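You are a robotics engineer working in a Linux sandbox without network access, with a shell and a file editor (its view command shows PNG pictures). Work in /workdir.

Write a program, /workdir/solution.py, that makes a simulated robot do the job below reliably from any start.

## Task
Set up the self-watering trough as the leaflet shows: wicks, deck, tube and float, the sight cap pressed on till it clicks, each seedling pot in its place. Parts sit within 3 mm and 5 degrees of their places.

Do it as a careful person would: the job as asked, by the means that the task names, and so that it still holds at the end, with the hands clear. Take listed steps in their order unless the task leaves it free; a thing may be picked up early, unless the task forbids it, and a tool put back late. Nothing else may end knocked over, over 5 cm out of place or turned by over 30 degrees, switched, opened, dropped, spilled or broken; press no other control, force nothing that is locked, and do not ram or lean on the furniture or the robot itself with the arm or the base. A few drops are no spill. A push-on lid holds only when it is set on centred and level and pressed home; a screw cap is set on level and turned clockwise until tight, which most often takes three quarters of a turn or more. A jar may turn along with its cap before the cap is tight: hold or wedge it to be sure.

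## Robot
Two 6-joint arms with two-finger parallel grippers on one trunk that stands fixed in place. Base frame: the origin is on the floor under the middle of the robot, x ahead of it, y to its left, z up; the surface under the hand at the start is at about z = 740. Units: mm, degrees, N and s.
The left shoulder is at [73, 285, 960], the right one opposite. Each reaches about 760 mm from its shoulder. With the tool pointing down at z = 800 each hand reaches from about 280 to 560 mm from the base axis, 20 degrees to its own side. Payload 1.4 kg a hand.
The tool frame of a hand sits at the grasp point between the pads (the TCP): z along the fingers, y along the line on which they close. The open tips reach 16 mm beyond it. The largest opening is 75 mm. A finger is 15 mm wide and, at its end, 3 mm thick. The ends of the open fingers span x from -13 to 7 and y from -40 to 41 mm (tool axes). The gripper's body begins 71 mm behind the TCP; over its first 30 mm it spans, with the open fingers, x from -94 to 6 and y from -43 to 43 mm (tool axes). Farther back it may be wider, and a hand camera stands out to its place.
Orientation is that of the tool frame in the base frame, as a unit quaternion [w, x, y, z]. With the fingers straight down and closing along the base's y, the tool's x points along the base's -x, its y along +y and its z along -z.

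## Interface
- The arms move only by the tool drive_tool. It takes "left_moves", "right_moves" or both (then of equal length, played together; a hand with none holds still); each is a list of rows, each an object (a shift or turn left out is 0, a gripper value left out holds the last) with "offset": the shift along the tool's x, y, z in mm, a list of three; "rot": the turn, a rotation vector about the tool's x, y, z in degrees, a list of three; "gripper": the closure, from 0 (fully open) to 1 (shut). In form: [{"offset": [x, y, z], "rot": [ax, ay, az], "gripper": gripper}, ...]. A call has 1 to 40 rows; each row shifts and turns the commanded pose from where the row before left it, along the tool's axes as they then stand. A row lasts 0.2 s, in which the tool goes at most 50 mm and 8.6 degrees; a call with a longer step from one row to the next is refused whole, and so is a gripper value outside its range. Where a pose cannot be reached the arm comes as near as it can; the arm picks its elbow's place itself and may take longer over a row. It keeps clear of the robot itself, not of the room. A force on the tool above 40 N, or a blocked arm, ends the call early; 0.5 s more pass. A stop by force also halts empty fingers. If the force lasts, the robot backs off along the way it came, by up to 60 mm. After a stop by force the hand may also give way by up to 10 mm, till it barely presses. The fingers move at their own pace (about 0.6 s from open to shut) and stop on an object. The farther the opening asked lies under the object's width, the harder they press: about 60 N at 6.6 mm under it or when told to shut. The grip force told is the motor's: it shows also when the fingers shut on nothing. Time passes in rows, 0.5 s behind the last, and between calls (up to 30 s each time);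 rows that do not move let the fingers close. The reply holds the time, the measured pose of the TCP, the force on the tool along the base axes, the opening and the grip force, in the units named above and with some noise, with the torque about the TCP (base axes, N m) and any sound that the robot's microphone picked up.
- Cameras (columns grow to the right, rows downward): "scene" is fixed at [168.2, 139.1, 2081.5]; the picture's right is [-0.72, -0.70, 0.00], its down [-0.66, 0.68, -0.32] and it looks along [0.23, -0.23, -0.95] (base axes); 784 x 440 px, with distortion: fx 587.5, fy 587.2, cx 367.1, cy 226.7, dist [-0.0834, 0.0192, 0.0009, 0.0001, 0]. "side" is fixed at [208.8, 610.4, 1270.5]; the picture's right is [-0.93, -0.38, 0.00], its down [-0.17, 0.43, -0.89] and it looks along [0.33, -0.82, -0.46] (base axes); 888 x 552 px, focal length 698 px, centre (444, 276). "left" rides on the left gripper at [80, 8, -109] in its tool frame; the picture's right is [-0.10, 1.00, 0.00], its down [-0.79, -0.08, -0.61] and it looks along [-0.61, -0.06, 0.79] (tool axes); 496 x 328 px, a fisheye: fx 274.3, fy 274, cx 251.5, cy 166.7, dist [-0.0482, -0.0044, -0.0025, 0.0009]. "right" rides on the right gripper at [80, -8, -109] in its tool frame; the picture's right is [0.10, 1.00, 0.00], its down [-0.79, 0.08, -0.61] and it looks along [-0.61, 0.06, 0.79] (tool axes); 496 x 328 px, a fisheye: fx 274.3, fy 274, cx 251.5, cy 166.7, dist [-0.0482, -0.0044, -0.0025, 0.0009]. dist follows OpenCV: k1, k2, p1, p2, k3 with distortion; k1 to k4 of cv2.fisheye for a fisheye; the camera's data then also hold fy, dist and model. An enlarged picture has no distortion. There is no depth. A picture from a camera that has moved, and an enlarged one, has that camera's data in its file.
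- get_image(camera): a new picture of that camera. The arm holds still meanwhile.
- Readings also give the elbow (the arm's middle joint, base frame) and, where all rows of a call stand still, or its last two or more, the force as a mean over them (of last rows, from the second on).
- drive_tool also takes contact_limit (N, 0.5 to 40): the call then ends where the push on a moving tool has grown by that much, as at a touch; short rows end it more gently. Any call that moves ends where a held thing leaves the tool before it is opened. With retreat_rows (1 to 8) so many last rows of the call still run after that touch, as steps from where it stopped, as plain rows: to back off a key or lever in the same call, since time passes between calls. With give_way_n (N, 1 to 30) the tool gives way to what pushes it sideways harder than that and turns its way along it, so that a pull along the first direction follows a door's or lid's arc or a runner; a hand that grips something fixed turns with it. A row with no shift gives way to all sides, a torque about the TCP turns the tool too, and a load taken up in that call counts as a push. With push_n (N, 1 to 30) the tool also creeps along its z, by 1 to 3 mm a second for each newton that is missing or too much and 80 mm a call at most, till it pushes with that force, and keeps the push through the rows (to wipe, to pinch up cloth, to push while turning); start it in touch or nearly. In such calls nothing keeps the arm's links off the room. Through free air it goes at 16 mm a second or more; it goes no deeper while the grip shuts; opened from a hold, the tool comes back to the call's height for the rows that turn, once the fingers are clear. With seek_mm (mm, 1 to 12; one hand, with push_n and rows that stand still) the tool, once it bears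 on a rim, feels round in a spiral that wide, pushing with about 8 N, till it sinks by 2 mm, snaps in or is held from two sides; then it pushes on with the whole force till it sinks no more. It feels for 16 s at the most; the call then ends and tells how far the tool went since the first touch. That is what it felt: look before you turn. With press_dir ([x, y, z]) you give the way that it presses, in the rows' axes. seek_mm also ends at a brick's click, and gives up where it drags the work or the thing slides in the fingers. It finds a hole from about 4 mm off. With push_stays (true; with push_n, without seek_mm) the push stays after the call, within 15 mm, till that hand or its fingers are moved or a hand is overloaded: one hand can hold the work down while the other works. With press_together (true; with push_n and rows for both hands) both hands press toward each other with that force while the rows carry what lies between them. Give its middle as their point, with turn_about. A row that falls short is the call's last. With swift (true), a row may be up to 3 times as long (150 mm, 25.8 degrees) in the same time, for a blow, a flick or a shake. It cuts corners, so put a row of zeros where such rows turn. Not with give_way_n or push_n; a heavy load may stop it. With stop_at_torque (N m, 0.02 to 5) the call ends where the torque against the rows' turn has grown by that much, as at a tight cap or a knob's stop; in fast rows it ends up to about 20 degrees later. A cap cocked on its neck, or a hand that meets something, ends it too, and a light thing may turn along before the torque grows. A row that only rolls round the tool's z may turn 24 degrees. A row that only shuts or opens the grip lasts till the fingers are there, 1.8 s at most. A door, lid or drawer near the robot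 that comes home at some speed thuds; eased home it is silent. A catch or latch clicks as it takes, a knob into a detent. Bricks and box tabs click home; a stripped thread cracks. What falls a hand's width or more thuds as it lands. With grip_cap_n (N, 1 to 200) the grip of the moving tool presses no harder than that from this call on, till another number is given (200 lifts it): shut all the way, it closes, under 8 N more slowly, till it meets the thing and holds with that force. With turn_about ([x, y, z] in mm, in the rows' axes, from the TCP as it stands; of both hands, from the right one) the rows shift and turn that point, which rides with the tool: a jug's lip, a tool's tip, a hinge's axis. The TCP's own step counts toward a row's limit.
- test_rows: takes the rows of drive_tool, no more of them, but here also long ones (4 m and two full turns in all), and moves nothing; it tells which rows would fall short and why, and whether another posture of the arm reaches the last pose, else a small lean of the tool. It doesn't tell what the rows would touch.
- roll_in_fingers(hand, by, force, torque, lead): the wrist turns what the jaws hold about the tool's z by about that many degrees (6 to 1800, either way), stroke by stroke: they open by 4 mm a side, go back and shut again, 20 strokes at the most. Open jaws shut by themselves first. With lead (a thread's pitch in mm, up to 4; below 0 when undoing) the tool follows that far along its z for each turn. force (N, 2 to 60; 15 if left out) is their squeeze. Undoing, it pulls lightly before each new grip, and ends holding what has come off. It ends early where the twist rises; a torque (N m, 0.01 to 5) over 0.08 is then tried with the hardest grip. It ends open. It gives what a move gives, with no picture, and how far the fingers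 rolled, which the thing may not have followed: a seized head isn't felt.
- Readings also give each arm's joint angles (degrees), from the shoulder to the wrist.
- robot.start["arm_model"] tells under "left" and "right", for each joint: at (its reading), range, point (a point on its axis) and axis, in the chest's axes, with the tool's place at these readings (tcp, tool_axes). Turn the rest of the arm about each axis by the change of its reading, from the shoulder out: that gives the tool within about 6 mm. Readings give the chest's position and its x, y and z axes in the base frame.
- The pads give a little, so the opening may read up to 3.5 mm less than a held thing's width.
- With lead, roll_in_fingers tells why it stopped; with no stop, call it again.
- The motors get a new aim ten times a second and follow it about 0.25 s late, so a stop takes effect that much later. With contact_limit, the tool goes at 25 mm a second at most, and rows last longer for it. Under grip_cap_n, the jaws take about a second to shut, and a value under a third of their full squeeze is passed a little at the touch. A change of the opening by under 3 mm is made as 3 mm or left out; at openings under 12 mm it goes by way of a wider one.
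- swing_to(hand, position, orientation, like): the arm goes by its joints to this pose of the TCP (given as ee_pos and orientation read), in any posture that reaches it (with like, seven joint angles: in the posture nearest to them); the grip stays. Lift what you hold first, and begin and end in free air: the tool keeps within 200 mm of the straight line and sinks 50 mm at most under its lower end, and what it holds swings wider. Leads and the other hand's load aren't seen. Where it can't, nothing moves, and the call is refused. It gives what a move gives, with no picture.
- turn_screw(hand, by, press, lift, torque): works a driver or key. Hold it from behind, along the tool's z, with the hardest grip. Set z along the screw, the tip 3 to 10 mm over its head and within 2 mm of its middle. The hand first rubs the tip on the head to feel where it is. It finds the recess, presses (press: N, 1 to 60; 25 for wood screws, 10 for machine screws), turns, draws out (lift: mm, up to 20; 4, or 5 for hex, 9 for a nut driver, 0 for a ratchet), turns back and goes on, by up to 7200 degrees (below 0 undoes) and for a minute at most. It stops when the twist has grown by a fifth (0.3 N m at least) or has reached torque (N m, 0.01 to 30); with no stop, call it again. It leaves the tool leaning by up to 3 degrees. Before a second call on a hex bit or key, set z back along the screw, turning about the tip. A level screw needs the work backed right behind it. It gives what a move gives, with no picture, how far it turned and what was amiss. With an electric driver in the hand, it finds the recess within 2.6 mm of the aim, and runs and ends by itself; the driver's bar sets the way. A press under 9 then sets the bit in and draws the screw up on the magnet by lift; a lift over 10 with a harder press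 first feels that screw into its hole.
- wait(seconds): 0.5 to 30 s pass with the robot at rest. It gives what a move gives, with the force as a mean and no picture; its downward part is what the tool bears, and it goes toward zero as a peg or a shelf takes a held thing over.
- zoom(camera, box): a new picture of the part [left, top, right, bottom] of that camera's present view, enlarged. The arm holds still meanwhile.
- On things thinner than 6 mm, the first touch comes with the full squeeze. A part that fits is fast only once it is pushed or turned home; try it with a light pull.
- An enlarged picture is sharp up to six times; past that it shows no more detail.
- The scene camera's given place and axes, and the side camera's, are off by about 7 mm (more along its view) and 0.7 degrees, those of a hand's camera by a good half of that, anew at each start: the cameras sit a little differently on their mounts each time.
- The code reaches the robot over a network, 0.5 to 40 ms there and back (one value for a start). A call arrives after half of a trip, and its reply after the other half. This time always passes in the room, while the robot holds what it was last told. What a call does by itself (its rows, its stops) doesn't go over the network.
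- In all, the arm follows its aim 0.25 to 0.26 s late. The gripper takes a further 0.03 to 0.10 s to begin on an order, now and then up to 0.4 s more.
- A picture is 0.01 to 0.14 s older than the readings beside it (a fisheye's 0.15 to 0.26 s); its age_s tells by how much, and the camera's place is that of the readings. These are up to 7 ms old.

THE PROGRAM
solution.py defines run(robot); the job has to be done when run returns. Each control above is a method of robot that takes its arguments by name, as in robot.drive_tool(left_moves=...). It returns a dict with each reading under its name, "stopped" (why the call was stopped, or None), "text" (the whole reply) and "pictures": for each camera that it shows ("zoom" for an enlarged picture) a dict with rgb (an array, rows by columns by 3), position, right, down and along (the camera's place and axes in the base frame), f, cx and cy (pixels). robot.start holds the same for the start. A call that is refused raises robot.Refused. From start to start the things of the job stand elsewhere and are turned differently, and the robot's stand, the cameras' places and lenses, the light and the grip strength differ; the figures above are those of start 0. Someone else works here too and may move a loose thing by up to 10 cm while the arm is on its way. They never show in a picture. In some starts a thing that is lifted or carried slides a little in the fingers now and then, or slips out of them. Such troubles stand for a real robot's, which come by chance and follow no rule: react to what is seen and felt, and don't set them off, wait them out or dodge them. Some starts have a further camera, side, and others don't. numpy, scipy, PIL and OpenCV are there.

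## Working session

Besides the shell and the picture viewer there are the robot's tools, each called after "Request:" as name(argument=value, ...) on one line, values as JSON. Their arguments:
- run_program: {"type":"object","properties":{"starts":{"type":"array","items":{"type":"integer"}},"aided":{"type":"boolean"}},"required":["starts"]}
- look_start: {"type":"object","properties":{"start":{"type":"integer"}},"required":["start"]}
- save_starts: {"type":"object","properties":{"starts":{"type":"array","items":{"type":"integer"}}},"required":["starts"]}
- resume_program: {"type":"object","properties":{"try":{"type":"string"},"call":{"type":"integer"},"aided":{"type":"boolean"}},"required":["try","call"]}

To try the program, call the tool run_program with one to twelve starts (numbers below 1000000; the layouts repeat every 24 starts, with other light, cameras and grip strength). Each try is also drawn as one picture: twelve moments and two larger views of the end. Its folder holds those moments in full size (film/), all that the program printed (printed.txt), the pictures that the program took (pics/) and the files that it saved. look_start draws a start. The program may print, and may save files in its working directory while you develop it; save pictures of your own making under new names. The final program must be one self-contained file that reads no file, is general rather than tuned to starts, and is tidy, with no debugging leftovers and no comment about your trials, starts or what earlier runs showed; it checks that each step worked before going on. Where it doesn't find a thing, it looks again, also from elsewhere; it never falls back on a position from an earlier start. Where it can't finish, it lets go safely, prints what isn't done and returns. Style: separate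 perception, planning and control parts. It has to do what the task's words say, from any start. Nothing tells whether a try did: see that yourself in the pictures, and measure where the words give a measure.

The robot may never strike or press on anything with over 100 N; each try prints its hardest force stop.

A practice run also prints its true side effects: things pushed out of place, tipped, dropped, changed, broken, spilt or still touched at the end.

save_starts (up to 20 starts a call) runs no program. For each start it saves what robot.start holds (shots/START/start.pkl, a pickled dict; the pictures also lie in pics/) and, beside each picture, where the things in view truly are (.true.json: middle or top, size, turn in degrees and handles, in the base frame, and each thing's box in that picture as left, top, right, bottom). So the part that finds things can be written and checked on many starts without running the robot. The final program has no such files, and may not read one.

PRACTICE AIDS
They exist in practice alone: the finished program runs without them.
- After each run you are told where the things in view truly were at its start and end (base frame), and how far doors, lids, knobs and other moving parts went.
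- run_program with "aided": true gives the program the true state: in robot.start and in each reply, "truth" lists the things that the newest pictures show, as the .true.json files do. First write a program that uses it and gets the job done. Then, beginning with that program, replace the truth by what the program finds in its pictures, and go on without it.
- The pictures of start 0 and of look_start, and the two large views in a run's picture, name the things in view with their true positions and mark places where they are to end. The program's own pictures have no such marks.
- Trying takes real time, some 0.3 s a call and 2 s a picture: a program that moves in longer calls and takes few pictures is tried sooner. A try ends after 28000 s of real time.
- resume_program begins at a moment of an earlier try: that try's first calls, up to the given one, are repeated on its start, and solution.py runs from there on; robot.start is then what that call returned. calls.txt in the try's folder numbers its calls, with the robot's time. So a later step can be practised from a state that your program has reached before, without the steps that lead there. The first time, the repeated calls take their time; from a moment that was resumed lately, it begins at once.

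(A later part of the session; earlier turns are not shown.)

```bash
cd /workdir; cat src/h_hand.py src/j_job.py
```

```text
# ======================================================================================
# Control: one hand
# ======================================================================================

ROW_UNITS = np.array([1, 1, 1, DEG, DEG, DEG])


class Lead:
    """Learns by how much each joint must be led: by an offset, and by its friction in the way that it turns."""

    FRICTION = np.array([0.1, 0.43, 0.15, 0.15, 0.2, 0.15])
    SCATTER = np.array([0.09, 0.14, 0.25, 0.22, 0.1, 0.1])

    def __init__(self):
        self.state = np.c_[np.zeros(6), self.FRICTION]
        self.P = np.zeros((6, 2, 2))
        self.doubt(0.4, 0.3)

    def doubt(self, offset, friction=0.0):
        self.P[:, 0, 0] += offset ** 2
        self.P[:, 1, 1] += (friction * self.FRICTION) ** 2

    def angles(self, ways):
        return self.state[:, 0] + ways * self.state[:, 1]

    def learn(self, ways, short, travel):
        """Takes in by how much the joints fell short after turning these ways (from -1 to 1)."""
        short = np.clip(short, -2.5, 2.5)
        self.doubt(0.025 + 0.008 * travel + np.abs(short).max() ** 2 / 6, min(0.02 + 0.005 * travel, 0.2))
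        A = np.c_[np.ones(6), ways]
        spread = np.einsum("jab,jb->ja", self.P, A)
        gain = spread / ((spread * A).sum(1) + self.SCATTER ** 2)[:, None]
        self.state += gain * short[:, None]
        self.state[:, 0] = np.clip(self.state[:, 0], -3, 3)
        self.state[:, 1] = np.clip(self.state[:, 1], 0.3 * self.FRICTION, 3 * self.FRICTION)
        self.P -= gain[:, :, None] * spread[:, None]


class Hand:
    """Drives one arm to true poses, keeping track of the pose that its motors aim at."""

    def __init__(self, robot, side, belief):
        self.robot, self.side = robot, side
        self.model = Arm(robot.start["arm_model"][side], np.array(robot.start["chest position"]))
        self.reply = robot.start
        self.tool = ToolNode(belief, self.model, *self._readings())
        self.camera = Camera(robot, side, belief, self.tool)
        self.aim, self.lead, self.load = self.tool.told, Lead(), np.zeros(3)
        self.held = self.held_gap = None
        self.clicked = self.registered = False
        self.parked = np.array([80 * np.sign(self.model.base[1]), -5, 95, 75, 0, 0])

    def _readings(self):
        w, x, y, z = self.reply[self.side + "_orientation"]
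        told = frame(Rotation.from_quat([x, y, z, w]).as_matrix(), self.reply[self.side + "_ee_pos"])
        return told, self.model.angles(self.reply[self.side + "_joint angles"])

    @property
    def arm(self):
        """The arm as it truly stands; `model` is the arm as the readings have it."""
        return self.model.adjusted(self.tool.shift, self.tool.error)

    @property
    def pose(self):
        return self.tool.pose

    @property
    def joints(self):
        return self.tool.q + self.tool.error

    def outline(self):
        """The arm as a line of points."""
        pose, points, _ = self.arm.chain(self.joints)
        return np.vstack([points[:5], pose[:3, 3]])

    @property
    def gap(self):
        return self.reply[self.side + "_finger_gap"]

    @property
    def force(self):
        return np.array(self.reply[self.side + "_force"])

    def send(self, aims, gap=None, **options):
        """Leads the motors' aim through the poses, in rows that are rounded as the robot rounds them.

        Tells whether the calls ran to their end.
        """
        rows = []
        for aim in aims:
            start, d = self.aim, twist_between(self.aim, aim)
            n = int(max(np.linalg.norm(d[:3]) / 48, np.linalg.norm(d[3:]) / (8 * DEG))) + 1
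            for i in range(1, n + 1):
                row = np.round(twist_between(self.aim, blend(start, aim, i / n)) / ROW_UNITS, 1)
                rows.append({"offset": row[:3].tolist(), "rot": row[3:].tolist()})
                self.aim = twisted(self.aim, row * ROW_UNITS)
        if gap is not None:
            rows[0]["gripper"] = float(np.clip(1 - gap / FULL_GAP, 0, 1))
        for i in range(0, len(rows), 40):
            self.reply = self.robot.drive_tool(**{self.side + "_moves": rows[i:i + 40]}, **options)
            self.tool.moved(*self._readings())
            self.clicked |= bool(re.search(r"heard:.*(snap|click)", self.reply["text"]))
            if self.reply["stopped"]:
                self.aim, self.lead = self.tool.told, Lead()
                return False
        return True

    def drive(self, path, gap=None, touching=False, **options):
        """Follows joint angles, one set a row, as the motors are to read them; tells whether the arm got near their end."""
        q, self.load = np.vstack([self.model.solve(self.tool.told)[0], path]), np.zeros(3)
        rows = np.r_[1:len(q), len(q) - 1]
        ways = np.clip((q[np.minimum(rows + 2, len(q) - 1)] - q[np.maximum(rows - 3, 0)]) / 0.2, -1, 1)
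        if not self.send(self.model.pose(q[rows] + self.lead.angles(ways)), gap, **options):
            return False
        if touching:
            return True
        if np.linalg.norm(twist_between(self.model.pose(q[-1]), self.tool.told)[:3]) > 25:
            self.aim, self.lead = self.tool.told, Lead()
            return False
        self.lead.learn(ways[-1], q[-1] - self.model.solve(self.tool.told)[0], np.abs(q[-1] - q[0]).max())
        return True

    def follow(self, joint_path, step=35, gap=None):
        """Travels along true joint angles at `step` mm a row."""
        q = np.vstack([self.joints, joint_path])
        moves = np.linalg.norm(np.diff(self.model.pose(q)[:, :3, 3], axis=0), axis=1)
        along = np.r_[0, np.cumsum(np.maximum(moves / step, np.abs(np.diff(q, axis=0)).max(1) / 6.5) + 1e-6)]
        at = np.linspace(0, along[-1], int(along[-1]) + 2)[1:]
        return self.drive(np.array([np.interp(at, along, column) for column in q.T]).T - self.tool.error, gap)

    def go(self, *poses, step=12, **options):
        """Moves in straight lines through true poses nearby at `step` mm a row."""
        path = [self.tool.told]
        for start, goal in ((path[-1], self.tool.told_for(pose)) for pose in poses):
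            d = twist_between(start, goal)
            n = int(max(np.linalg.norm(d[:3]) / step, np.linalg.norm(d[3:]) / (4 * DEG))) + 1
            path += [blend(start, goal, i / n) for i in range(1, n + 1)]
        return self.drive(self.model.solve(np.array(path[1:]))[0], **options)

    def settle(self, pose, within=1.0, tries=3, point=(0, 0, 0)):
        """Goes to the pose and corrects until a point of the tool is centred; its height counts less."""
        for _ in range(tries):
            miss = (apply(pose, point) - apply(self.pose, point)) * (1, 1, 0.4)
            if np.linalg.norm(miss) < within and np.linalg.norm(twist_between(self.pose, pose)[3:]) < max(within, 0.8) * DEG:
                break
            if not self.go(pose):
                return False
        return True

    def bear(self, stages, point):
        """Passes through stages (true pose, force), leading the soft joints so that a point of the tool exerts that force."""
        path, pose, force = [], self.pose, self.load
        for next_pose, next_force in stages:
            d = twist_between(pose, next_pose)
            n = int(max(np.linalg.norm(d[:3]) / 2, np.linalg.norm(d[3:]) / (1.5 * DEG), np.linalg.norm(next_force - force) / 2.1, 2)) + 1
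            for s in np.arange(1, n + 1) / n:
                T = blend(pose, next_pose, s)
                f = T[:3, :3].T @ (force + s * (next_force - force))
                q = self.model.solve(self.tool.told_for(T))[0]
                torques = self.model.jacobian(q + self.tool.error).T @ np.r_[f, np.cross(point, f)] / DEG
                path.append(q + torques / Arm.STIFFNESS)
            pose, force = next_pose, next_force
        self.load = force * self.drive(np.array(path), touching=True)

    def open(self, gap):
        self.send([self.aim], gap)

    def close(self, force):
        self.send([self.aim], 0, grip_cap_n=force)


# ======================================================================================
# The job
# ======================================================================================

def leaflet_steps(b):
    """The steps in the leaflet's order, each as (parts, their seats)."""
    wick_seats = [Seat(b.trough, x, FLOOR, [10], 62, 2.5, ((0, 0), (4, 1), (7, 3))) for x in WICK_SEATS]
    steps = [(b.wicks, wick_seats),
             ([b.deck], [Seat(b.trough, 0, LEDGE, [12], 24, 5, ((0, 0),))]),
             ([b.tube], [Seat(b.deck, TUBE_SEAT, FLOOR - LEDGE, [45.6, 10], 62, 4, ((0, 0), (4, 1)), snug=45.6)]),
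             ([b.float], [Seat(b.tube, 0, 0, [70], 80, 4, ((4, 0), (10, 0.5)))]),
             ([b.cap], [Seat(b.tube, 0, 70 - CAP_DEPTH, [26, CAP_DEPTH], 36, 4, ((0, 0),), snug=CAP_DEPTH)])]
    for colour in ("yellow", "pink", "blue"):
        drops = ((1, 0), (5, 0.7), (10, 1.5), (17, 3))
        steps.append(([b.pots[colour]], [Seat(b.deck, POT_SEATS[colour], -26, [30], 40, 2.5, drops)]))
    return steps


class Job:
    """Works through the steps, and starts afresh from what it sees whenever something has gone wrong."""

    PATIENCE = 32          # for one part: each pick or place takes 1 of it, each trouble 4

    def __init__(self, robot):
        self.bench = Bench()
        self.hands = [Hand(robot, side, self.bench.belief) for side in ("left", "right")]
        self.eyes = Eyes(robot, self.bench, self.hands)
        self.planner = Planner(self.bench, self.hands)
        self.handler = Handler(self.bench, self.eyes, self.planner, self.hands)
        self.steps, self.failures = leaflet_steps(self.bench), (Trouble, robot.Refused, np.linalg.LinAlgError)
        self.hop, self.deliveries = None, 0
        self.surveyed = self.reviewed = False

    def prepare(self):
        """Measures how the hands' cameras sit, and clears the scene camera's view."""
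        for hand in self.hands:
            for gap in (FULL_GAP, 40):
                hand.open(gap)
                self.eyes.find_fingers(hand)
            hand.follow([hand.parked])

    def survey(self):
        for hand in self.hands:
            self.handler.park(hand)
        self.eyes.survey()
        self.surveyed = True

    def find_trough(self):
        trough = self.bench.trough
        if trough.state == "lost":
            self.handler.search(trough)
            self.survey()
        self.handler.sight([min(self.hands, key=lambda hand: np.linalg.norm(hand.arm.base - trough.middle))], trough)
        self.eyes.map_clutter()

    def fetch(self, things, seats):
        """Picks up one of the things, or what is in its way."""
        if all(thing.state == "lost" for thing in things):
            self.handler.search(things[0], seats)
        things, seen = [thing for thing in things if thing.state == "loose"], set()
        while True:
            plan = self.planner.next_hop(things, [site for seat in seats for site in seat.sites()])
            if not plan:
                unsure = [t for t in things + self.bench.neighbours(seats[0].pose[:3, 3], 150) if not t.sighted]
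                if not unsure:
                    things[0].refute(0.5)
                    raise Trouble(f"there is no way to bring the {things[0].kind.name} to its place")
                self.handler.sight(self.hands, unsure[0])
                continue
            thing, self.hop = plan
            if (thing, self.hop.hand) in seen:
                self.deliveries = 0
                return self.handler.take(thing, self.hop)
            self.handler.approach(thing, self.hop)
            seen.add((thing, self.hop.hand))

    def deliver(self, hand):
        """Brings the held part to where its hop ends; where that fails again and again, it is set down to be taken anew."""
        self.deliveries += 1
        target = self.hop.target
        hopeful = self.bench.trough.sighted and self.deliveries <= (2 if target.seat else 1)
        site = hopeful and self.handler.carry(hand, target.seat.sites() if target.seat else [target])
        if not site:
            self.handler.put_aside(hand)
        elif site.seat:
            self.handler.insert(hand, site)
        else:
            self.handler.set_down(hand, site)

    def open_steps(self):
        """The parts and the free seats of the steps that aren't done."""
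        steps = [([t for t in things if t.state != "seated"],
                  [seat for seat in seats if not any(t.state == "seated" and t.place is seat for t in things)])
                 for things, seats in self.steps]
        return [(things, seats) for things, seats in steps if seats]

    def advance(self):
        """Does what is to be done next."""
        if not self.surveyed:
            self.survey()
        holders, steps = [hand for hand in self.hands if hand.held], self.open_steps()
        if holders:
            self.deliver(holders[0])
        elif self.bench.trough.state == "lost" or not self.bench.trough.sighted:
            self.find_trough()
        elif steps:
            self.fetch(*steps[0])
        else:
            self.handler.review([*self.bench.pots.values(), self.bench.cap])
            self.reviewed = True

    def attempt(self, action, *arguments):
        """Tells whether the action went without trouble; after trouble the table has to be surveyed again."""
        try:
            action(*arguments)
        except self.failures as trouble:
            print("Trouble:", trouble)
            self.surveyed = False
            return False
        return True

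    def work(self):
        patience, fewest = self.PATIENCE, np.inf
        while patience > 0 and not self.reviewed:
            patience -= 1 if self.attempt(self.advance) else 4
            left = sum(len(seats) for _, seats in self.open_steps())
            if left < fewest:
                patience, fewest = self.PATIENCE, left

    def finish(self):
        """Lets go of what is still held, draws the hands back and tells how the job stands."""
        for hand in self.hands:
            for way in (self.handler.put_aside, self.handler.let_go):
                if hand.held:
                    self.attempt(way, hand)
            self.attempt(self.handler.park, hand)
        left = [thing.kind.name for things, _ in self.open_steps() for thing in things]
        if self.bench.cap.state == "seated" and not self.handler.cap_clicked:
            left.append("the sight cap is on, but didn't click")
        print("Not done: " + ", ".join(left) if left else "The trough is set up.")


def run(robot):
    job = Job(robot)
    job.prepare()
    try:
        job.work()
    finally:
        job.finish()
```

```bash
cd /workdir; cat src/i_handle.py
```

```text
# ======================================================================================
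# Control: taking, carrying and placing parts
# ======================================================================================

class Trouble(Exception):
    """A step didn't go as planned; the bench has to be looked over again."""


class Handler:
    """Carries out hops, checking each stage by sight and touch."""

    def __init__(self, bench, eyes, planner, hands):
        self.bench, self.eyes, self.planner, self.hands = bench, eyes, planner, hands
        self.cap_clicked = False

    # ---- travelling

    def balls(self, hand):
        balls = hand_balls(hand.gap)
        if hand.held:
            part = hand.held.kind.balls()
            balls = np.vstack([balls, np.c_[apply(hand.held.local, part[:, :3]), part[:, 3]]])
        return balls

    def swing(self, hand, q, gap=None):
        """Travels to the joint angles through free air."""
        room = self.planner.room()
        for _ in range(3):
            way = find_way(room, hand.arm, hand.joints, q, self.balls(hand))
            arrived = hand.follow(way[1:], 25 if hand.held else 35, gap)
            self.check_grip(hand)
            if arrived:
                return
            hand.go(shifted(hand.pose, 15 * UP))
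        raise Trouble("the arm doesn't get through")

    def travel(self, hand, pose, gap=None):
        for other in self.hands:
            if other is not hand:
                self.park(other)
        self.swing(hand, hand.arm.solve(pose)[0], gap)
        hand.settle(pose, 4, 1)

    def park(self, hand):
        if np.abs(hand.joints - hand.parked).max() > 8:
            self.swing(hand, hand.parked)

    def check_grip(self, hand):
        if hand.held and hand.gap < hand.held_gap - 4:
            thing, hand.held = hand.held, None
            thing.lose()
            raise Trouble(f"the {thing.kind.name} slipped out of the fingers")

    # ---- looking

    def look_over(self, hand, thing):
        """Measures a loose thing and its neighbours, the plainest first; tells what `Eyes.measure` tells of the thing."""
        bench, eyes = self.bench, self.eyes
        near = [t for t in bench.neighbours(thing.middle, 110) if t is not thing]
        for t in near + [thing]:
            t.doubt(t.shake() / 8)
        view, seen = eyes.picture(hand, [thing], 80), {}
        for t in sorted(near + [thing], key=lambda t: -eyes.in_sight(hand, view, bench.stand_in(t))):
            if t is thing and bench.either_way(thing) and not thing.sighted:
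                eyes.check_ends(hand, view, thing)
            seen[t] = eyes.measure(hand, view, bench.stand_in(t))
        if seen[thing]:
            thing.sighted = hand.registered = True
        missing = [t for t in near if seen[t] is False and not t.rechecked and t.in_full_view(hand.camera, view)]
        for t in near:
            t.rechecked = t in missing or (t.rechecked and not seen[t])
        if missing:
            raise Trouble(f"the {missing[0].kind.name} may have been moved")
        return seen[thing]

    def look_from(self, hand, pose, thing):
        """Looks a thing over from a pose; a hand that hasn't seen anything yet also measures its fingers there."""
        self.travel(hand, pose, FULL_GAP)
        if not hand.registered:
            self.eyes.find_fingers(hand)
        return self.look_over(hand, thing)

    def sight(self, hands, thing):
        """Makes sure from a safe height that a loose thing is where it is thought to be.

        Each hand first looks at the trough, which shows where its camera truly is.
        """
        trough = self.bench.trough
        for hand, pose in self.planner.viewpoints(hands, thing.corners, 260, thing)[:2]:
            if not hand.registered and thing is not trough:
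                for _, over_trough in self.planner.viewpoints([hand], trough.corners, 260, trough)[:1]:
                    self.look_from(hand, over_trough, trough)
            if self.look_from(hand, pose, thing):
                return
        thing.refute(0 if thing.sighted else 1)
        raise Trouble(f"the {thing.kind.name} isn't where it was")

    def search(self, thing, seats=()):
        """Looks with the hands' cameras for a thing that the scene camera doesn't show."""
        guesses = [shifted(seat.pose, up * UP) for seat in seats for up in (0, 10)]
        for n, point in enumerate(self.planner.search_places(thing)):
            within = 110 if thing.kind.round else 160
            for hand, pose in self.planner.viewpoints(self.hands, ring_points(60, 15, n=8) + point, 2.6 * within)[:2 if n < 3 else 1]:
                self.travel(hand, pose, FULL_GAP)
                if self.eyes.search(hand, thing, point, within, guesses):
                    return
        raise Trouble(f"the {thing.kind.name} is nowhere to be seen")

    def measure_held(self, hand):
        """Measures how the part sits in the fingers; tells what `Eyes.measure` tells."""
        thing = hand.held
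        thing.doubt(thing.shake() / 100)
        return self.eyes.measure(hand, self.eyes.picture(hand, [thing], 8), thing)

    # ---- taking

    def hover(self, thing, hop):
        """Brings the open hand over the thing; tells whether it sees it from there."""
        gap, rise = opening(hop.grasp, hop.source), max(thing.top - hop.take[2, 3] + 30, 45)
        pose = hover_pose(self.planner.room(), hop.hand.arm, hop.take, rise, hand_balls(gap))
        self.travel(hop.hand, pose, min(gap + 20, FULL_GAP))
        return self.look_over(hop.hand, thing)

    def approach(self, thing, hop):
        """Looks at the thing with the hand that is to take it."""
        if not (hop.hand.registered and self.hover(thing, hop)):
            self.sight([hop.hand], thing)

    def take(self, thing, hop):
        hand, kind, gap = hop.hand, thing.kind, opening(hop.grasp, hop.source)
        grasp, rise = inv(thing.pose) @ hop.take, max(thing.top - hop.take[2, 3] + 20, 20)
        away = twist_between(hand.pose, hop.take)
        if np.linalg.norm(away[3:]) > 12 * DEG or np.linalg.norm(away[:3]) > 1.5 * rise + 60:
            self.hover(thing, hop)
        above = shifted(thing.pose @ grasp, rise * UP)
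        hand.go(shifted(above, max(hand.pose[2, 3] - above[2, 3], 0) * UP), above, gap=gap)
        for height in (rise, 0):
            seen = self.eyes.measure(hand, self.eyes.picture(hand, [thing], 8), thing)
            if seen is False and height:
                raise Trouble(f"the {kind.name} isn't where it was")
            if seen is None:
                self.look_over(hand, thing)
            hand.settle(shifted(thing.pose @ grasp, height * UP), 1.2)
            hand.settle(thing.pose @ grasp, 1.2)
        hand.close(kind.squeeze)
        if not -4 < hand.gap - hop.grasp.width < (8 if thing.lying else 3):
            hand.open(gap)
            hand.go(above)
            thing.refute(0.4)
            raise Trouble(f"the fingers didn't close well on the {kind.name}")
        thing.grip(hand.tool, hop.grasp)
        hand.held, hand.held_gap = thing, hand.gap
        hand.go(shifted(hand.pose, hop.source.rise * UP))
        self.check_grip(hand)

    # ---- setting down

    def holding_at(self, hand, pose):
        """The tool's pose that brings the held part to a pose; a round part keeps its present spin."""
        thing = hand.held
        if thing.kind.round:
            pose = frame(turn_onto(thing.pose[:3, 2], pose[:3, 2]) @ thing.pose[:3, :3], pose[:3, 3])
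        return pose @ inv(thing.local)

    def carry(self, hand, sites):
        """Takes the held part to a place above the best of the sites, and tells which; None if none will do.

        A part that has slid in the fingers on the way gets a new plan.
        """
        thing = hand.held
        for _ in range(3):
            placing, grip = self.planner.placing(thing, hand, sites), thing.local
            if not placing:
                return None
            site, pose = placing
            self.travel(hand, shifted(pose, site.rise * UP))
            if self.measure_held(hand) is False and site.seat:
                raise Trouble(f"the {thing.kind.name} isn't seen in the fingers")
            if np.linalg.norm((grip - thing.local)[:3, 3]) < 4 and angle_between(grip[:3, 2], thing.local[:3, 2]) < 4:
                break
        return site

    def release(self, hand, site):
        thing, hand.held = hand.held, None
        hand.open(min(hand.gap + 2 * site.play + 1, FULL_GAP))
        hand.go(shifted(hand.pose, max(thing.top - hand.pose[2, 3] + 25, 25) * UP), step=8)

    def set_down(self, hand, site):
        """Lowers the held part onto the table and lets it go."""
        thing = hand.held
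        hand.settle(self.holding_at(hand, shifted(site.pose, 5 * UP)), 0.8)
        hand.settle(self.holding_at(hand, shifted(site.pose, -0.5 * UP)), 0.8, 2)
        self.check_grip(hand)
        if thing.pose[2, 3] > site.pose[2, 3] + 9:
            raise Trouble(f"something is under the {thing.kind.name}")
        thing.rest(shifted(site.pose, (thing.pose - site.pose)[:3, 3] * (1, 1, 0)), 3, 4)
        self.release(hand, site)

    def put_aside(self, hand):
        """Sets the held part down at any free place."""
        site = self.carry(hand, self.planner.stops(self.planner.room(), hand.held)) or self.carry(
            hand, self.planner.stops(self.planner.room(), hand.held, lying=True))
        if not site:
            raise Trouble(f"there is no place for the {hand.held.kind.name}")
        self.set_down(hand, site)

    def let_go(self, hand):
        """Lowers the held part right where it is till it touches something, and opens the fingers."""
        thing = hand.held
        hand.go(shifted(hand.pose, (TABLE - thing.corners[:, 2].min()) * UP), step=4, touching=True, contact_limit=8)
        thing.lose()
        self.release(hand, Site(thing.pose))

    # ---- inserting

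    def hold_over(self, hand, seat, height):
        pose = self.holding_at(hand, shifted(seat.pose, height * UP))
        if hand.arm.solve(pose)[1] < -1.5:
            raise Trouble(f"the arm can't bring the {hand.held.kind.name} to its place as it is held")
        return pose

    def look_in(self, hand, seat):
        self.check_grip(hand)
        view = hand.camera.look_at(seat.outline(hand.held), 8)
        for thing in dict.fromkeys((self.bench.landmark, seat.guide, hand.held)):
            self.eyes.measure(hand, view, thing)

    def align(self, hand, seat, height):
        """Holds the part `height` over its seat, looking and correcting until it is about centred there."""
        for _ in range(4):
            hand.settle(self.hold_over(hand, seat, height), 1.0, 3, hand.held.local[:3, 3])
            self.look_in(hand, seat)
            if seat.offset(hand.held) < 2 and seat.lean(hand.held) < 1.5:
                return

    def lower(self, hand, seat, height, width=0.0):
        """Centres the part and lowers it gently to a height over its seat; tells whether it got there.

        With a `width` it bears on what it meets, and feels round in a spiral that wide.
        """
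        goal = self.hold_over(hand, seat, height)
        spiral = [shifted(goal, direction(30 * i) * width * np.sqrt(i / 32)) for i in range(1, 33)] + [goal]
        hand.go(shifted(goal, (hand.pose - goal)[2, 3] * UP), goal, *spiral * bool(width), step=3, touching=True)
        self.check_grip(hand)
        miss = (hand.pose - goal)[:3, 3]
        return miss[2] < 3 and np.hypot(*miss[:2]) < 6

    def enter(self, hand, seat, height):
        """Leads the part's foot through an opening; where it meets the rim, it feels for the way in."""
        for width in (2.0, 3.0, 4.0):
            self.align(hand, seat, height + 3)
            if self.lower(hand, seat, height - 6):
                return
            self.look_in(hand, seat)
            if self.lower(hand, seat, height - 7, width):
                return
            self.look_in(hand, seat)
            hand.go(self.hold_over(hand, seat, height + 3))
        raise Trouble(f"the {hand.held.kind.name} doesn't go in")

    def leaning(self, hand, seat, way, clear, out, height, lean):
        """The tool's pose that leans the held part one `way`, with its foot `out` mm off its seat toward `clear`."""
        return self.holding_at(hand, frame(rot(np.cross(UP, way) * lean * DEG), seat.pose[:3, 3] + out * clear + height * UP))

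    def hook(self, hand, seat, gate):
        """Works a part through a snug opening: its low side catches the rim, and it is righted while drawn against it."""
        thing, ahead = hand.held, heading(hand.pose[:3, 2] - hand.pose[:3, 0])
        ways = [direction(ahead + turn) for turn in (0, 180, 90, -90)]
        poses = np.array([self.leaning(hand, seat, way, way, 0, gate, 15) for way in ways])
        way = ways[np.argmin(hold_costs(self.planner.room(), hand.arm, poses, hand.gap, 5) + (0, 1, 3, 3))]
        clear = way if thing.kind is CAP else -way      # the cap goes round its rim, the tube inside
        at, foot = functools.partial(self.leaning, hand, seat, way, clear), thing.local[:3, 3]
        for out, over in ((3, 1), (4.5, 0), (2, 0.5), (6, -1)):
            for _ in range(2):
                hand.settle(at(out, gate + 6, 15), 0.8, 3, foot)
                self.look_in(hand, seat)
            hand.go(at(out, gate + over, 15), step=3, touching=True)
            hand.bear([(at(0, gate + over, 15), 0 * UP), (at(1 - out, gate + over - 0.5, 15), -0.7 * clear)], foot)
            hand.bear([(at(-2, gate - 1, 10), -0.7 * clear - UP), (at(-2, gate - 3, 5), -0.7 * clear - 2 * UP),
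                       (at(-1, gate - 6, 0), -0.3 * clear - 3 * UP)], foot)
            self.look_in(hand, seat)
            if seat.height(thing) < gate - 3 and seat.offset(thing) < 7 and seat.lean(thing) < 6:
                return
            hand.go(shifted(hand.pose, (gate + 7 - seat.height(thing)) * UP))
        raise Trouble(f"the {thing.kind.name} doesn't go in")

    def press(self, hand, seat):
        """Presses the cap down, harder each time, till it clicks."""
        for force in (14, 20, 26, 32):
            pose = self.hold_over(hand, seat, seat.height(hand.held))
            hand.bear([(pose, -f * UP) for f in (3, force, force, 0)], hand.held.local[:3, 3])
            self.look_in(hand, seat)
            self.cap_clicked = hand.clicked
            if self.cap_clicked:
                return
        if seat.height(hand.held) > 2:
            raise Trouble("the sight cap doesn't go home")

    def insert(self, hand, site):
        """Leads the held part through its seat's openings, one after the other, and lets it go there."""
        thing, seat, landmark = hand.held, site.seat, self.bench.landmark
        self.bench.trough.doubt(self.bench.trough.shake() / 8)
        if self.eyes.measure(hand, self.eyes.picture(hand, [landmark], 10), landmark) is False:
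            raise Trouble("the trough isn't where it was")
        hand.clicked = False
        for gate in seat.gates:
            if gate > site.drop:
                (self.hook if gate == seat.snug else self.enter)(hand, seat, gate)
        if thing.kind is CAP:
            self.press(hand, seat)
        elif seat.height(thing) > site.drop + 2:
            self.lower(hand, seat, site.drop)
        thing.seat(seat)
        self.release(hand, site)
        self.inspect([hand], thing)

    def sits(self, hand, view, thing):
        """Whether the picture shows the part in its place."""
        for guide in dict.fromkeys((self.bench.landmark, thing.place.guide)):
            self.eyes.measure(hand, view, guide)
        return self.eyes.measure(hand, view, thing) and thing.place.holds(thing)

    def inspect(self, hands, thing):
        """Looks, if need be from several sides, at whether a part that was let go sits in its place."""
        for hand, pose in self.planner.viewpoints(hands, thing.corners, 180 + thing.kind.radius, thing):
            self.travel(hand, pose)
            if self.sits(hand, self.eyes.picture(hand, [thing], 60 if thing.kind.round else 15), thing):
                return
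            thing.seat(thing.place)
        if not (thing.kind is CAP and self.cap_clicked):
            thing.lose()
            raise Trouble(f"the {thing.kind.name} doesn't sit right")

    def review(self, things):
        """Checks in one picture that the things still sit in their places, and looks closer where it doesn't show that."""
        for hand, pose in self.planner.viewpoints(self.hands, np.vstack([t.corners for t in things]), 260, *things)[:1]:
            self.travel(hand, pose)
            view = self.eyes.picture(hand, [self.bench.trough, *things], 10)
            things = [t for t in things if not self.sits(hand, view, t)]
        for thing in things:
            thing.seat(thing.place)
            self.inspect(self.hands, thing)
```

```bash
cd /workdir; ls v | head -50; grep -n "save\|imwrite" dev/leaf*.py; awk 'length>120' src/*.py | wc -l; awk 'length>130' src/*.py | wc -l; awk '{ if (length>m) m=length } END {print m}' src/*.py
```

```text
a.png
b.png
c.png
d.png
lay.png
m.png
ref.png
dev/leaf.py:9:cv2.imwrite('v/m.png',np.vstack([np.hstack(ims[i:i+4]) for i in range(0,24,4)]))
dev/leaf2.py:5:ref=cv2.warpPerspective(ref,H,(630,470)); cv2.imwrite('v/ref.png',ref)
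dev/leaf2.py:20:cv2.imwrite('v/m.png',np.vstack([np.hstack(ims[i:i+4]) for i in range(0,44,4)]))
54
14
141
```

View /workdir/v/ref.png

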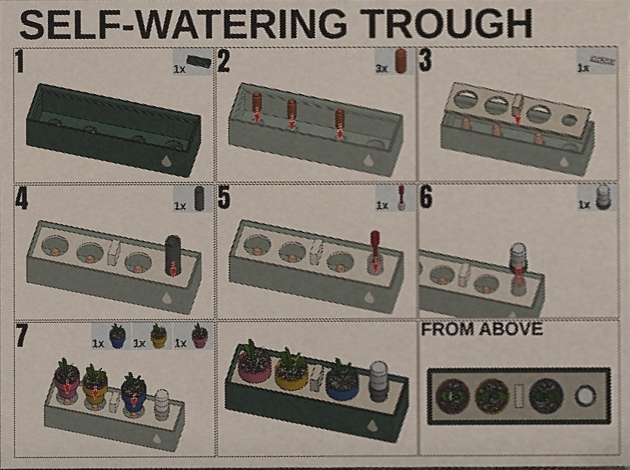

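```bash
cd /workdir; grep -n '.\{121,\}' src/*.py
```

```text
src/a_geometry.py:217:        bent = np.arccos(np.clip((span ** 2 - upper ** 2 - fore ** 2) / (2 * upper * fore), -1, np.cos(self.LEAST_BEND * DEG)))
src/b_parts.py:19:FINGER = [(16, -5, 2.6), (1.5, -18, 5.3), (-12, -30, 7.6), (-37.5, -57, 18.3), (-57, -92, 26)]    # z, back edge, thickness
src/b_parts.py:107:    lines = [((5.84, 2.9, 14.5), (5.78, 6.86, -7.5), (0, -1, 0), 0), ((6.12, 9.34, -16.5), (6.06, 18.24, -37.5), (0, -1, 0), 0),
src/b_parts.py:108:             ((6.5, 0.3, 14.0), (6.5, 1.5, 14.0), (-1, 0, -1), 0), ((-17.9, 0.12, 1.5), (-44.1, 1.9, -27.5), (0, 1, 0), 30),
src/b_parts.py:109:             ((-5.4, 0.12, 15.0), (-11.8, 0.12, 8.5), (0, 1, 0), 30), ((3.5, 0.12, 15.6), (-3.5, 0.12, 15.6), (0, 1, 0), 60)]
src/b_parts.py:164:    return side_grasps(height, width, (60, 65, 70, 90, 105, 120, 130, 140, -40, -45, -50, -60, -75, -90, -105, -120), 90, 0.5)
src/b_parts.py:179:    def __init__(self, name, shape, grasps=(), steps=(), slabs=(), squeeze=15, reversible=False, two_ended=False, far_shape=None):
src/b_parts.py:185:        self.radius = max(r for r, _ in steps) if steps else max(np.hypot(abs(x) + a, abs(y) + b) for x, y, a, b, _ in slabs)
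src/b_parts.py:186:        self.spare = max(10.5 - self.radius, 0)      # a thin part that lies is held this much higher, to keep the tips off the table
src/b_parts.py:232:TUBE = Kind("tube", tube_shape(), side_grasps(58, 24, UPRIGHT) + cross_grasps(55, 24), steps=[(12, 70)], squeeze=25, reversible=True)
src/b_parts.py:234:CAP = Kind("sight cap", cap_shape(0.74), side_grasps(28, 26.5, UPRIGHT + (60, 65, 70), 35) + side_grasps(38, 26.5, (45, 50, 55), 35, 0.5)
src/b_parts.py:235:           + cross_grasps(28, 26.5)[3:] + end_grasps(50, 2), steps=[(15, 50)], squeeze=35, two_ended=True, far_shape=cap_shape(3.4))
src/e_survey.py:20:        image, inside = (cv2.warpPerspective(a.astype(np.float32), H, size, flags=cv2.INTER_LINEAR | cv2.WARP_INVERSE_MAP)
src/e_survey.py:28:    return View(dict(rgb=rgb, f=f, cx=centre[0] + 0.5, cy=centre[1] + 0.5, position=eye, right=axes[0], down=axes[1], along=axes[2]))
src/e_survey.py:71:    `plausible` gives, for a pose, the spots that are worth scoring and a head start for each. `eye` is the camera's pose.
src/e_survey.py:171:        return lookup(self.bare, self.pixels(ring_points(kind.radius + 35, 0, n=12) + apply(pose, kind.shape.centre))).mean()
src/e_survey.py:200:        spots = self.origin + self.CELL * np.moveaxis(np.indices((*(EXTENT / self.CELL).astype(int), 1)), 0, -1)[:, :, 0]
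src/e_survey.py:210:        self.field = self.CELL * ndimage.distance_transform_edt(self.CELL * np.arange(60) > height[..., None]).astype(np.float32)
src/e_survey.py:271:        return sum(weight for place, weight in self.refuted if np.linalg.norm(apply(pose, self.kind.shape.centre) - place) < 25)
src/e_survey.py:349:        if self.leaflet.state != "lost" and (np.abs(apply(inv(self.leaflet.pose), middle)[:2] - (0, 150)) < (210, 150)).all():
src/e_survey.py:356:        hidden = [t.kind.screen.hides(apply(inv(t.pose), points), apply(inv(t.pose), eye), 1.0) for t in self.standing(without)]
src/e_survey.py:405:            fits = [(fit.score + 0.1 * survey.alone(kind, pose) - 0.1 * (np.linalg.norm(pose[:2, 3] - near[:2]) / 620) ** 2, fit)
src/e_survey.py:419:            pose = frame(turn_onto(pose[:3, 2], pose[:3, 2] * (1, 1, 0)) @ pose[:3, :3], (*pose[:2, 3], TABLE + kind.radius))
src/e_survey.py:421:            in_block = kind is FLOAT and self.block.state == "loose" and np.linalg.norm(pose[:2, 3] - self.block.middle[:2]) < 55
src/e_teyes.py:82:        fits = [fit_shape(view, shape, T @ F, adjoint(inv(F)) @ covariance @ adjoint(inv(F)).T, screens) for F in (np.eye(4), flip)]
src/e_teyes.py:104:            if (fit and fit.count >= 25 and fit.seen > in_sight and fit.found > 0.65 and fit.score > 0.3 and fit.surprise(T, covariance) < 15
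src/f_plan.py:9:DETOURS = ((0, 0), (35, 0), (70, 0), (0, -50), (70, -50), (35, 60), (110, 0), (110, 60), (170, 140))      # higher, farther back
src/f_plan.py:48:        camera, upper = poses[..., :3, :] @ (85, 0, -116, 1) - points[..., 1, :], unit(points[..., 2, :] - points[..., 1, :])
src/f_plan.py:84:        return [Site(shifted(self.pose, drop * UP), self.rise - drop, self.play, penalty, self, drop) for drop, penalty in self.drops]
src/f_plan.py:114:        self.hand, self.grasp, self.source, self.target, self.take, self.leave = hand, grasp, source, target, take, leave
src/f_plan.py:137:    """For each site and each option (hand, grasp): the least cost of holding the part there, and the tool's pose for it."""
src/f_plan.py:165:            if clear[i] > (20 if kind.round else 10) and all(np.abs(spots[i] - spots[j]).max() > (70 if lying else 45) for j in chosen):
src/f_plan.py:167:        sites += [Site(poses[i], penalty=((FAR - clear[i]) / 12) ** 2 + 3 * (kind is FLOAT and not lying)) for i in chosen]
src/f_plan.py:178:    return [Site(shifted(kind.turned_round(thing.pose, turn + skew), max(kind.spare, 2 * bool(skew)) * UP), rise, play, penalty)
src/f_plan.py:233:    poses = shifted(pose, np.array([up * UP + share * rise * back for up in (rise, rise + 25, 30) for share in (0.9, 0.5, 0)]))
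src/f_plan.py:262:            cost, hops = best_route(room, options, thing.kind, sources_of(room, thing), targets, self.stops(room, thing))
src/f_plan.py:270:            movable = [t for t in self.bench.standing([thing]) if t.state == "loose" and t.kind.grasps and t.kind is not FLOAT]
src/f_plan.py:274:                cost_away, blocker, away = min((self._clearing(t, thing, free_hops) for t in blockers), key=lambda r: r[0])
src/f_plan.py:287:        """Up to three (hand, tool pose) from which a hand's camera sees the points, from different sides; the best first."""
src/f_plan.py:297:            costs = (np.arccos(-sights[:, 2]) / DEG / 35) ** 2 + np.abs(turn) / 120 + 2 * farther - 2 * slope + (q[:, 4] / 45) ** 2
src/f_plan.py:313:        return [first] + sorted([*ends, *grid], key=lambda p: np.linalg.norm(p - first) - 200 * any(p is end for end in ends))
src/f_plan.py:324:        busy = np.vstack([apply(pose, [(0, 0, 0), (85, 0, -116), (-50, 0, -76)]) for hop in hops for pose in (hop.take, hop.leave)]
src/f_plan.py:329:            site.penalty += (max(170 - apart, 0) / 40) ** 2 + (np.linalg.norm(site.pose[:3, 3] - blocker.middle) / 300) ** 2
src/f_plan.py:330:        cost, away = best_route(room, self.options(blocker.kind), blocker.kind, sources_of(room, blocker), sites) if sites else (np.inf, [])
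src/h_hand.py:111:        """Follows joint angles, one set a row, as the motors are to read them; tells whether the arm got near their end."""
src/h_hand.py:146:            if np.linalg.norm(miss) < within and np.linalg.norm(twist_between(self.pose, pose)[3:]) < max(within, 0.8) * DEG:
src/h_hand.py:153:        """Passes through stages (true pose, force), leading the soft joints so that a point of the tool exerts that force."""
src/h_hand.py:157:            n = int(max(np.linalg.norm(d[:3]) / 2, np.linalg.norm(d[3:]) / (1.5 * DEG), np.linalg.norm(next_force - force) / 2.1, 2)) + 1
src/i_handle.py:59:        """Measures a loose thing and its neighbours, the plainest first; tells what `Eyes.measure` tells of the thing."""
src/i_handle.py:105:            for hand, pose in self.planner.viewpoints(self.hands, ring_points(60, 15, n=8) + point, 2.6 * within)[:2 if n < 3 else 1]:
src/i_handle.py:265:        return self.holding_at(hand, frame(rot(np.cross(UP, way) * lean * DEG), seat.pose[:3, 3] + out * clear + height * UP))
src/i_handle.py:268:        """Works a part through a snug opening: its low side catches the rim, and it is righted while drawn against it."""
src/i_handle.py:337:        """Checks in one picture that the things still sit in their places, and looks closer where it doesn't show that."""
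src/j_job.py:80:        """Brings the held part to where its hop ends; where that fails again and again, it is set down to be taken anew."""
```

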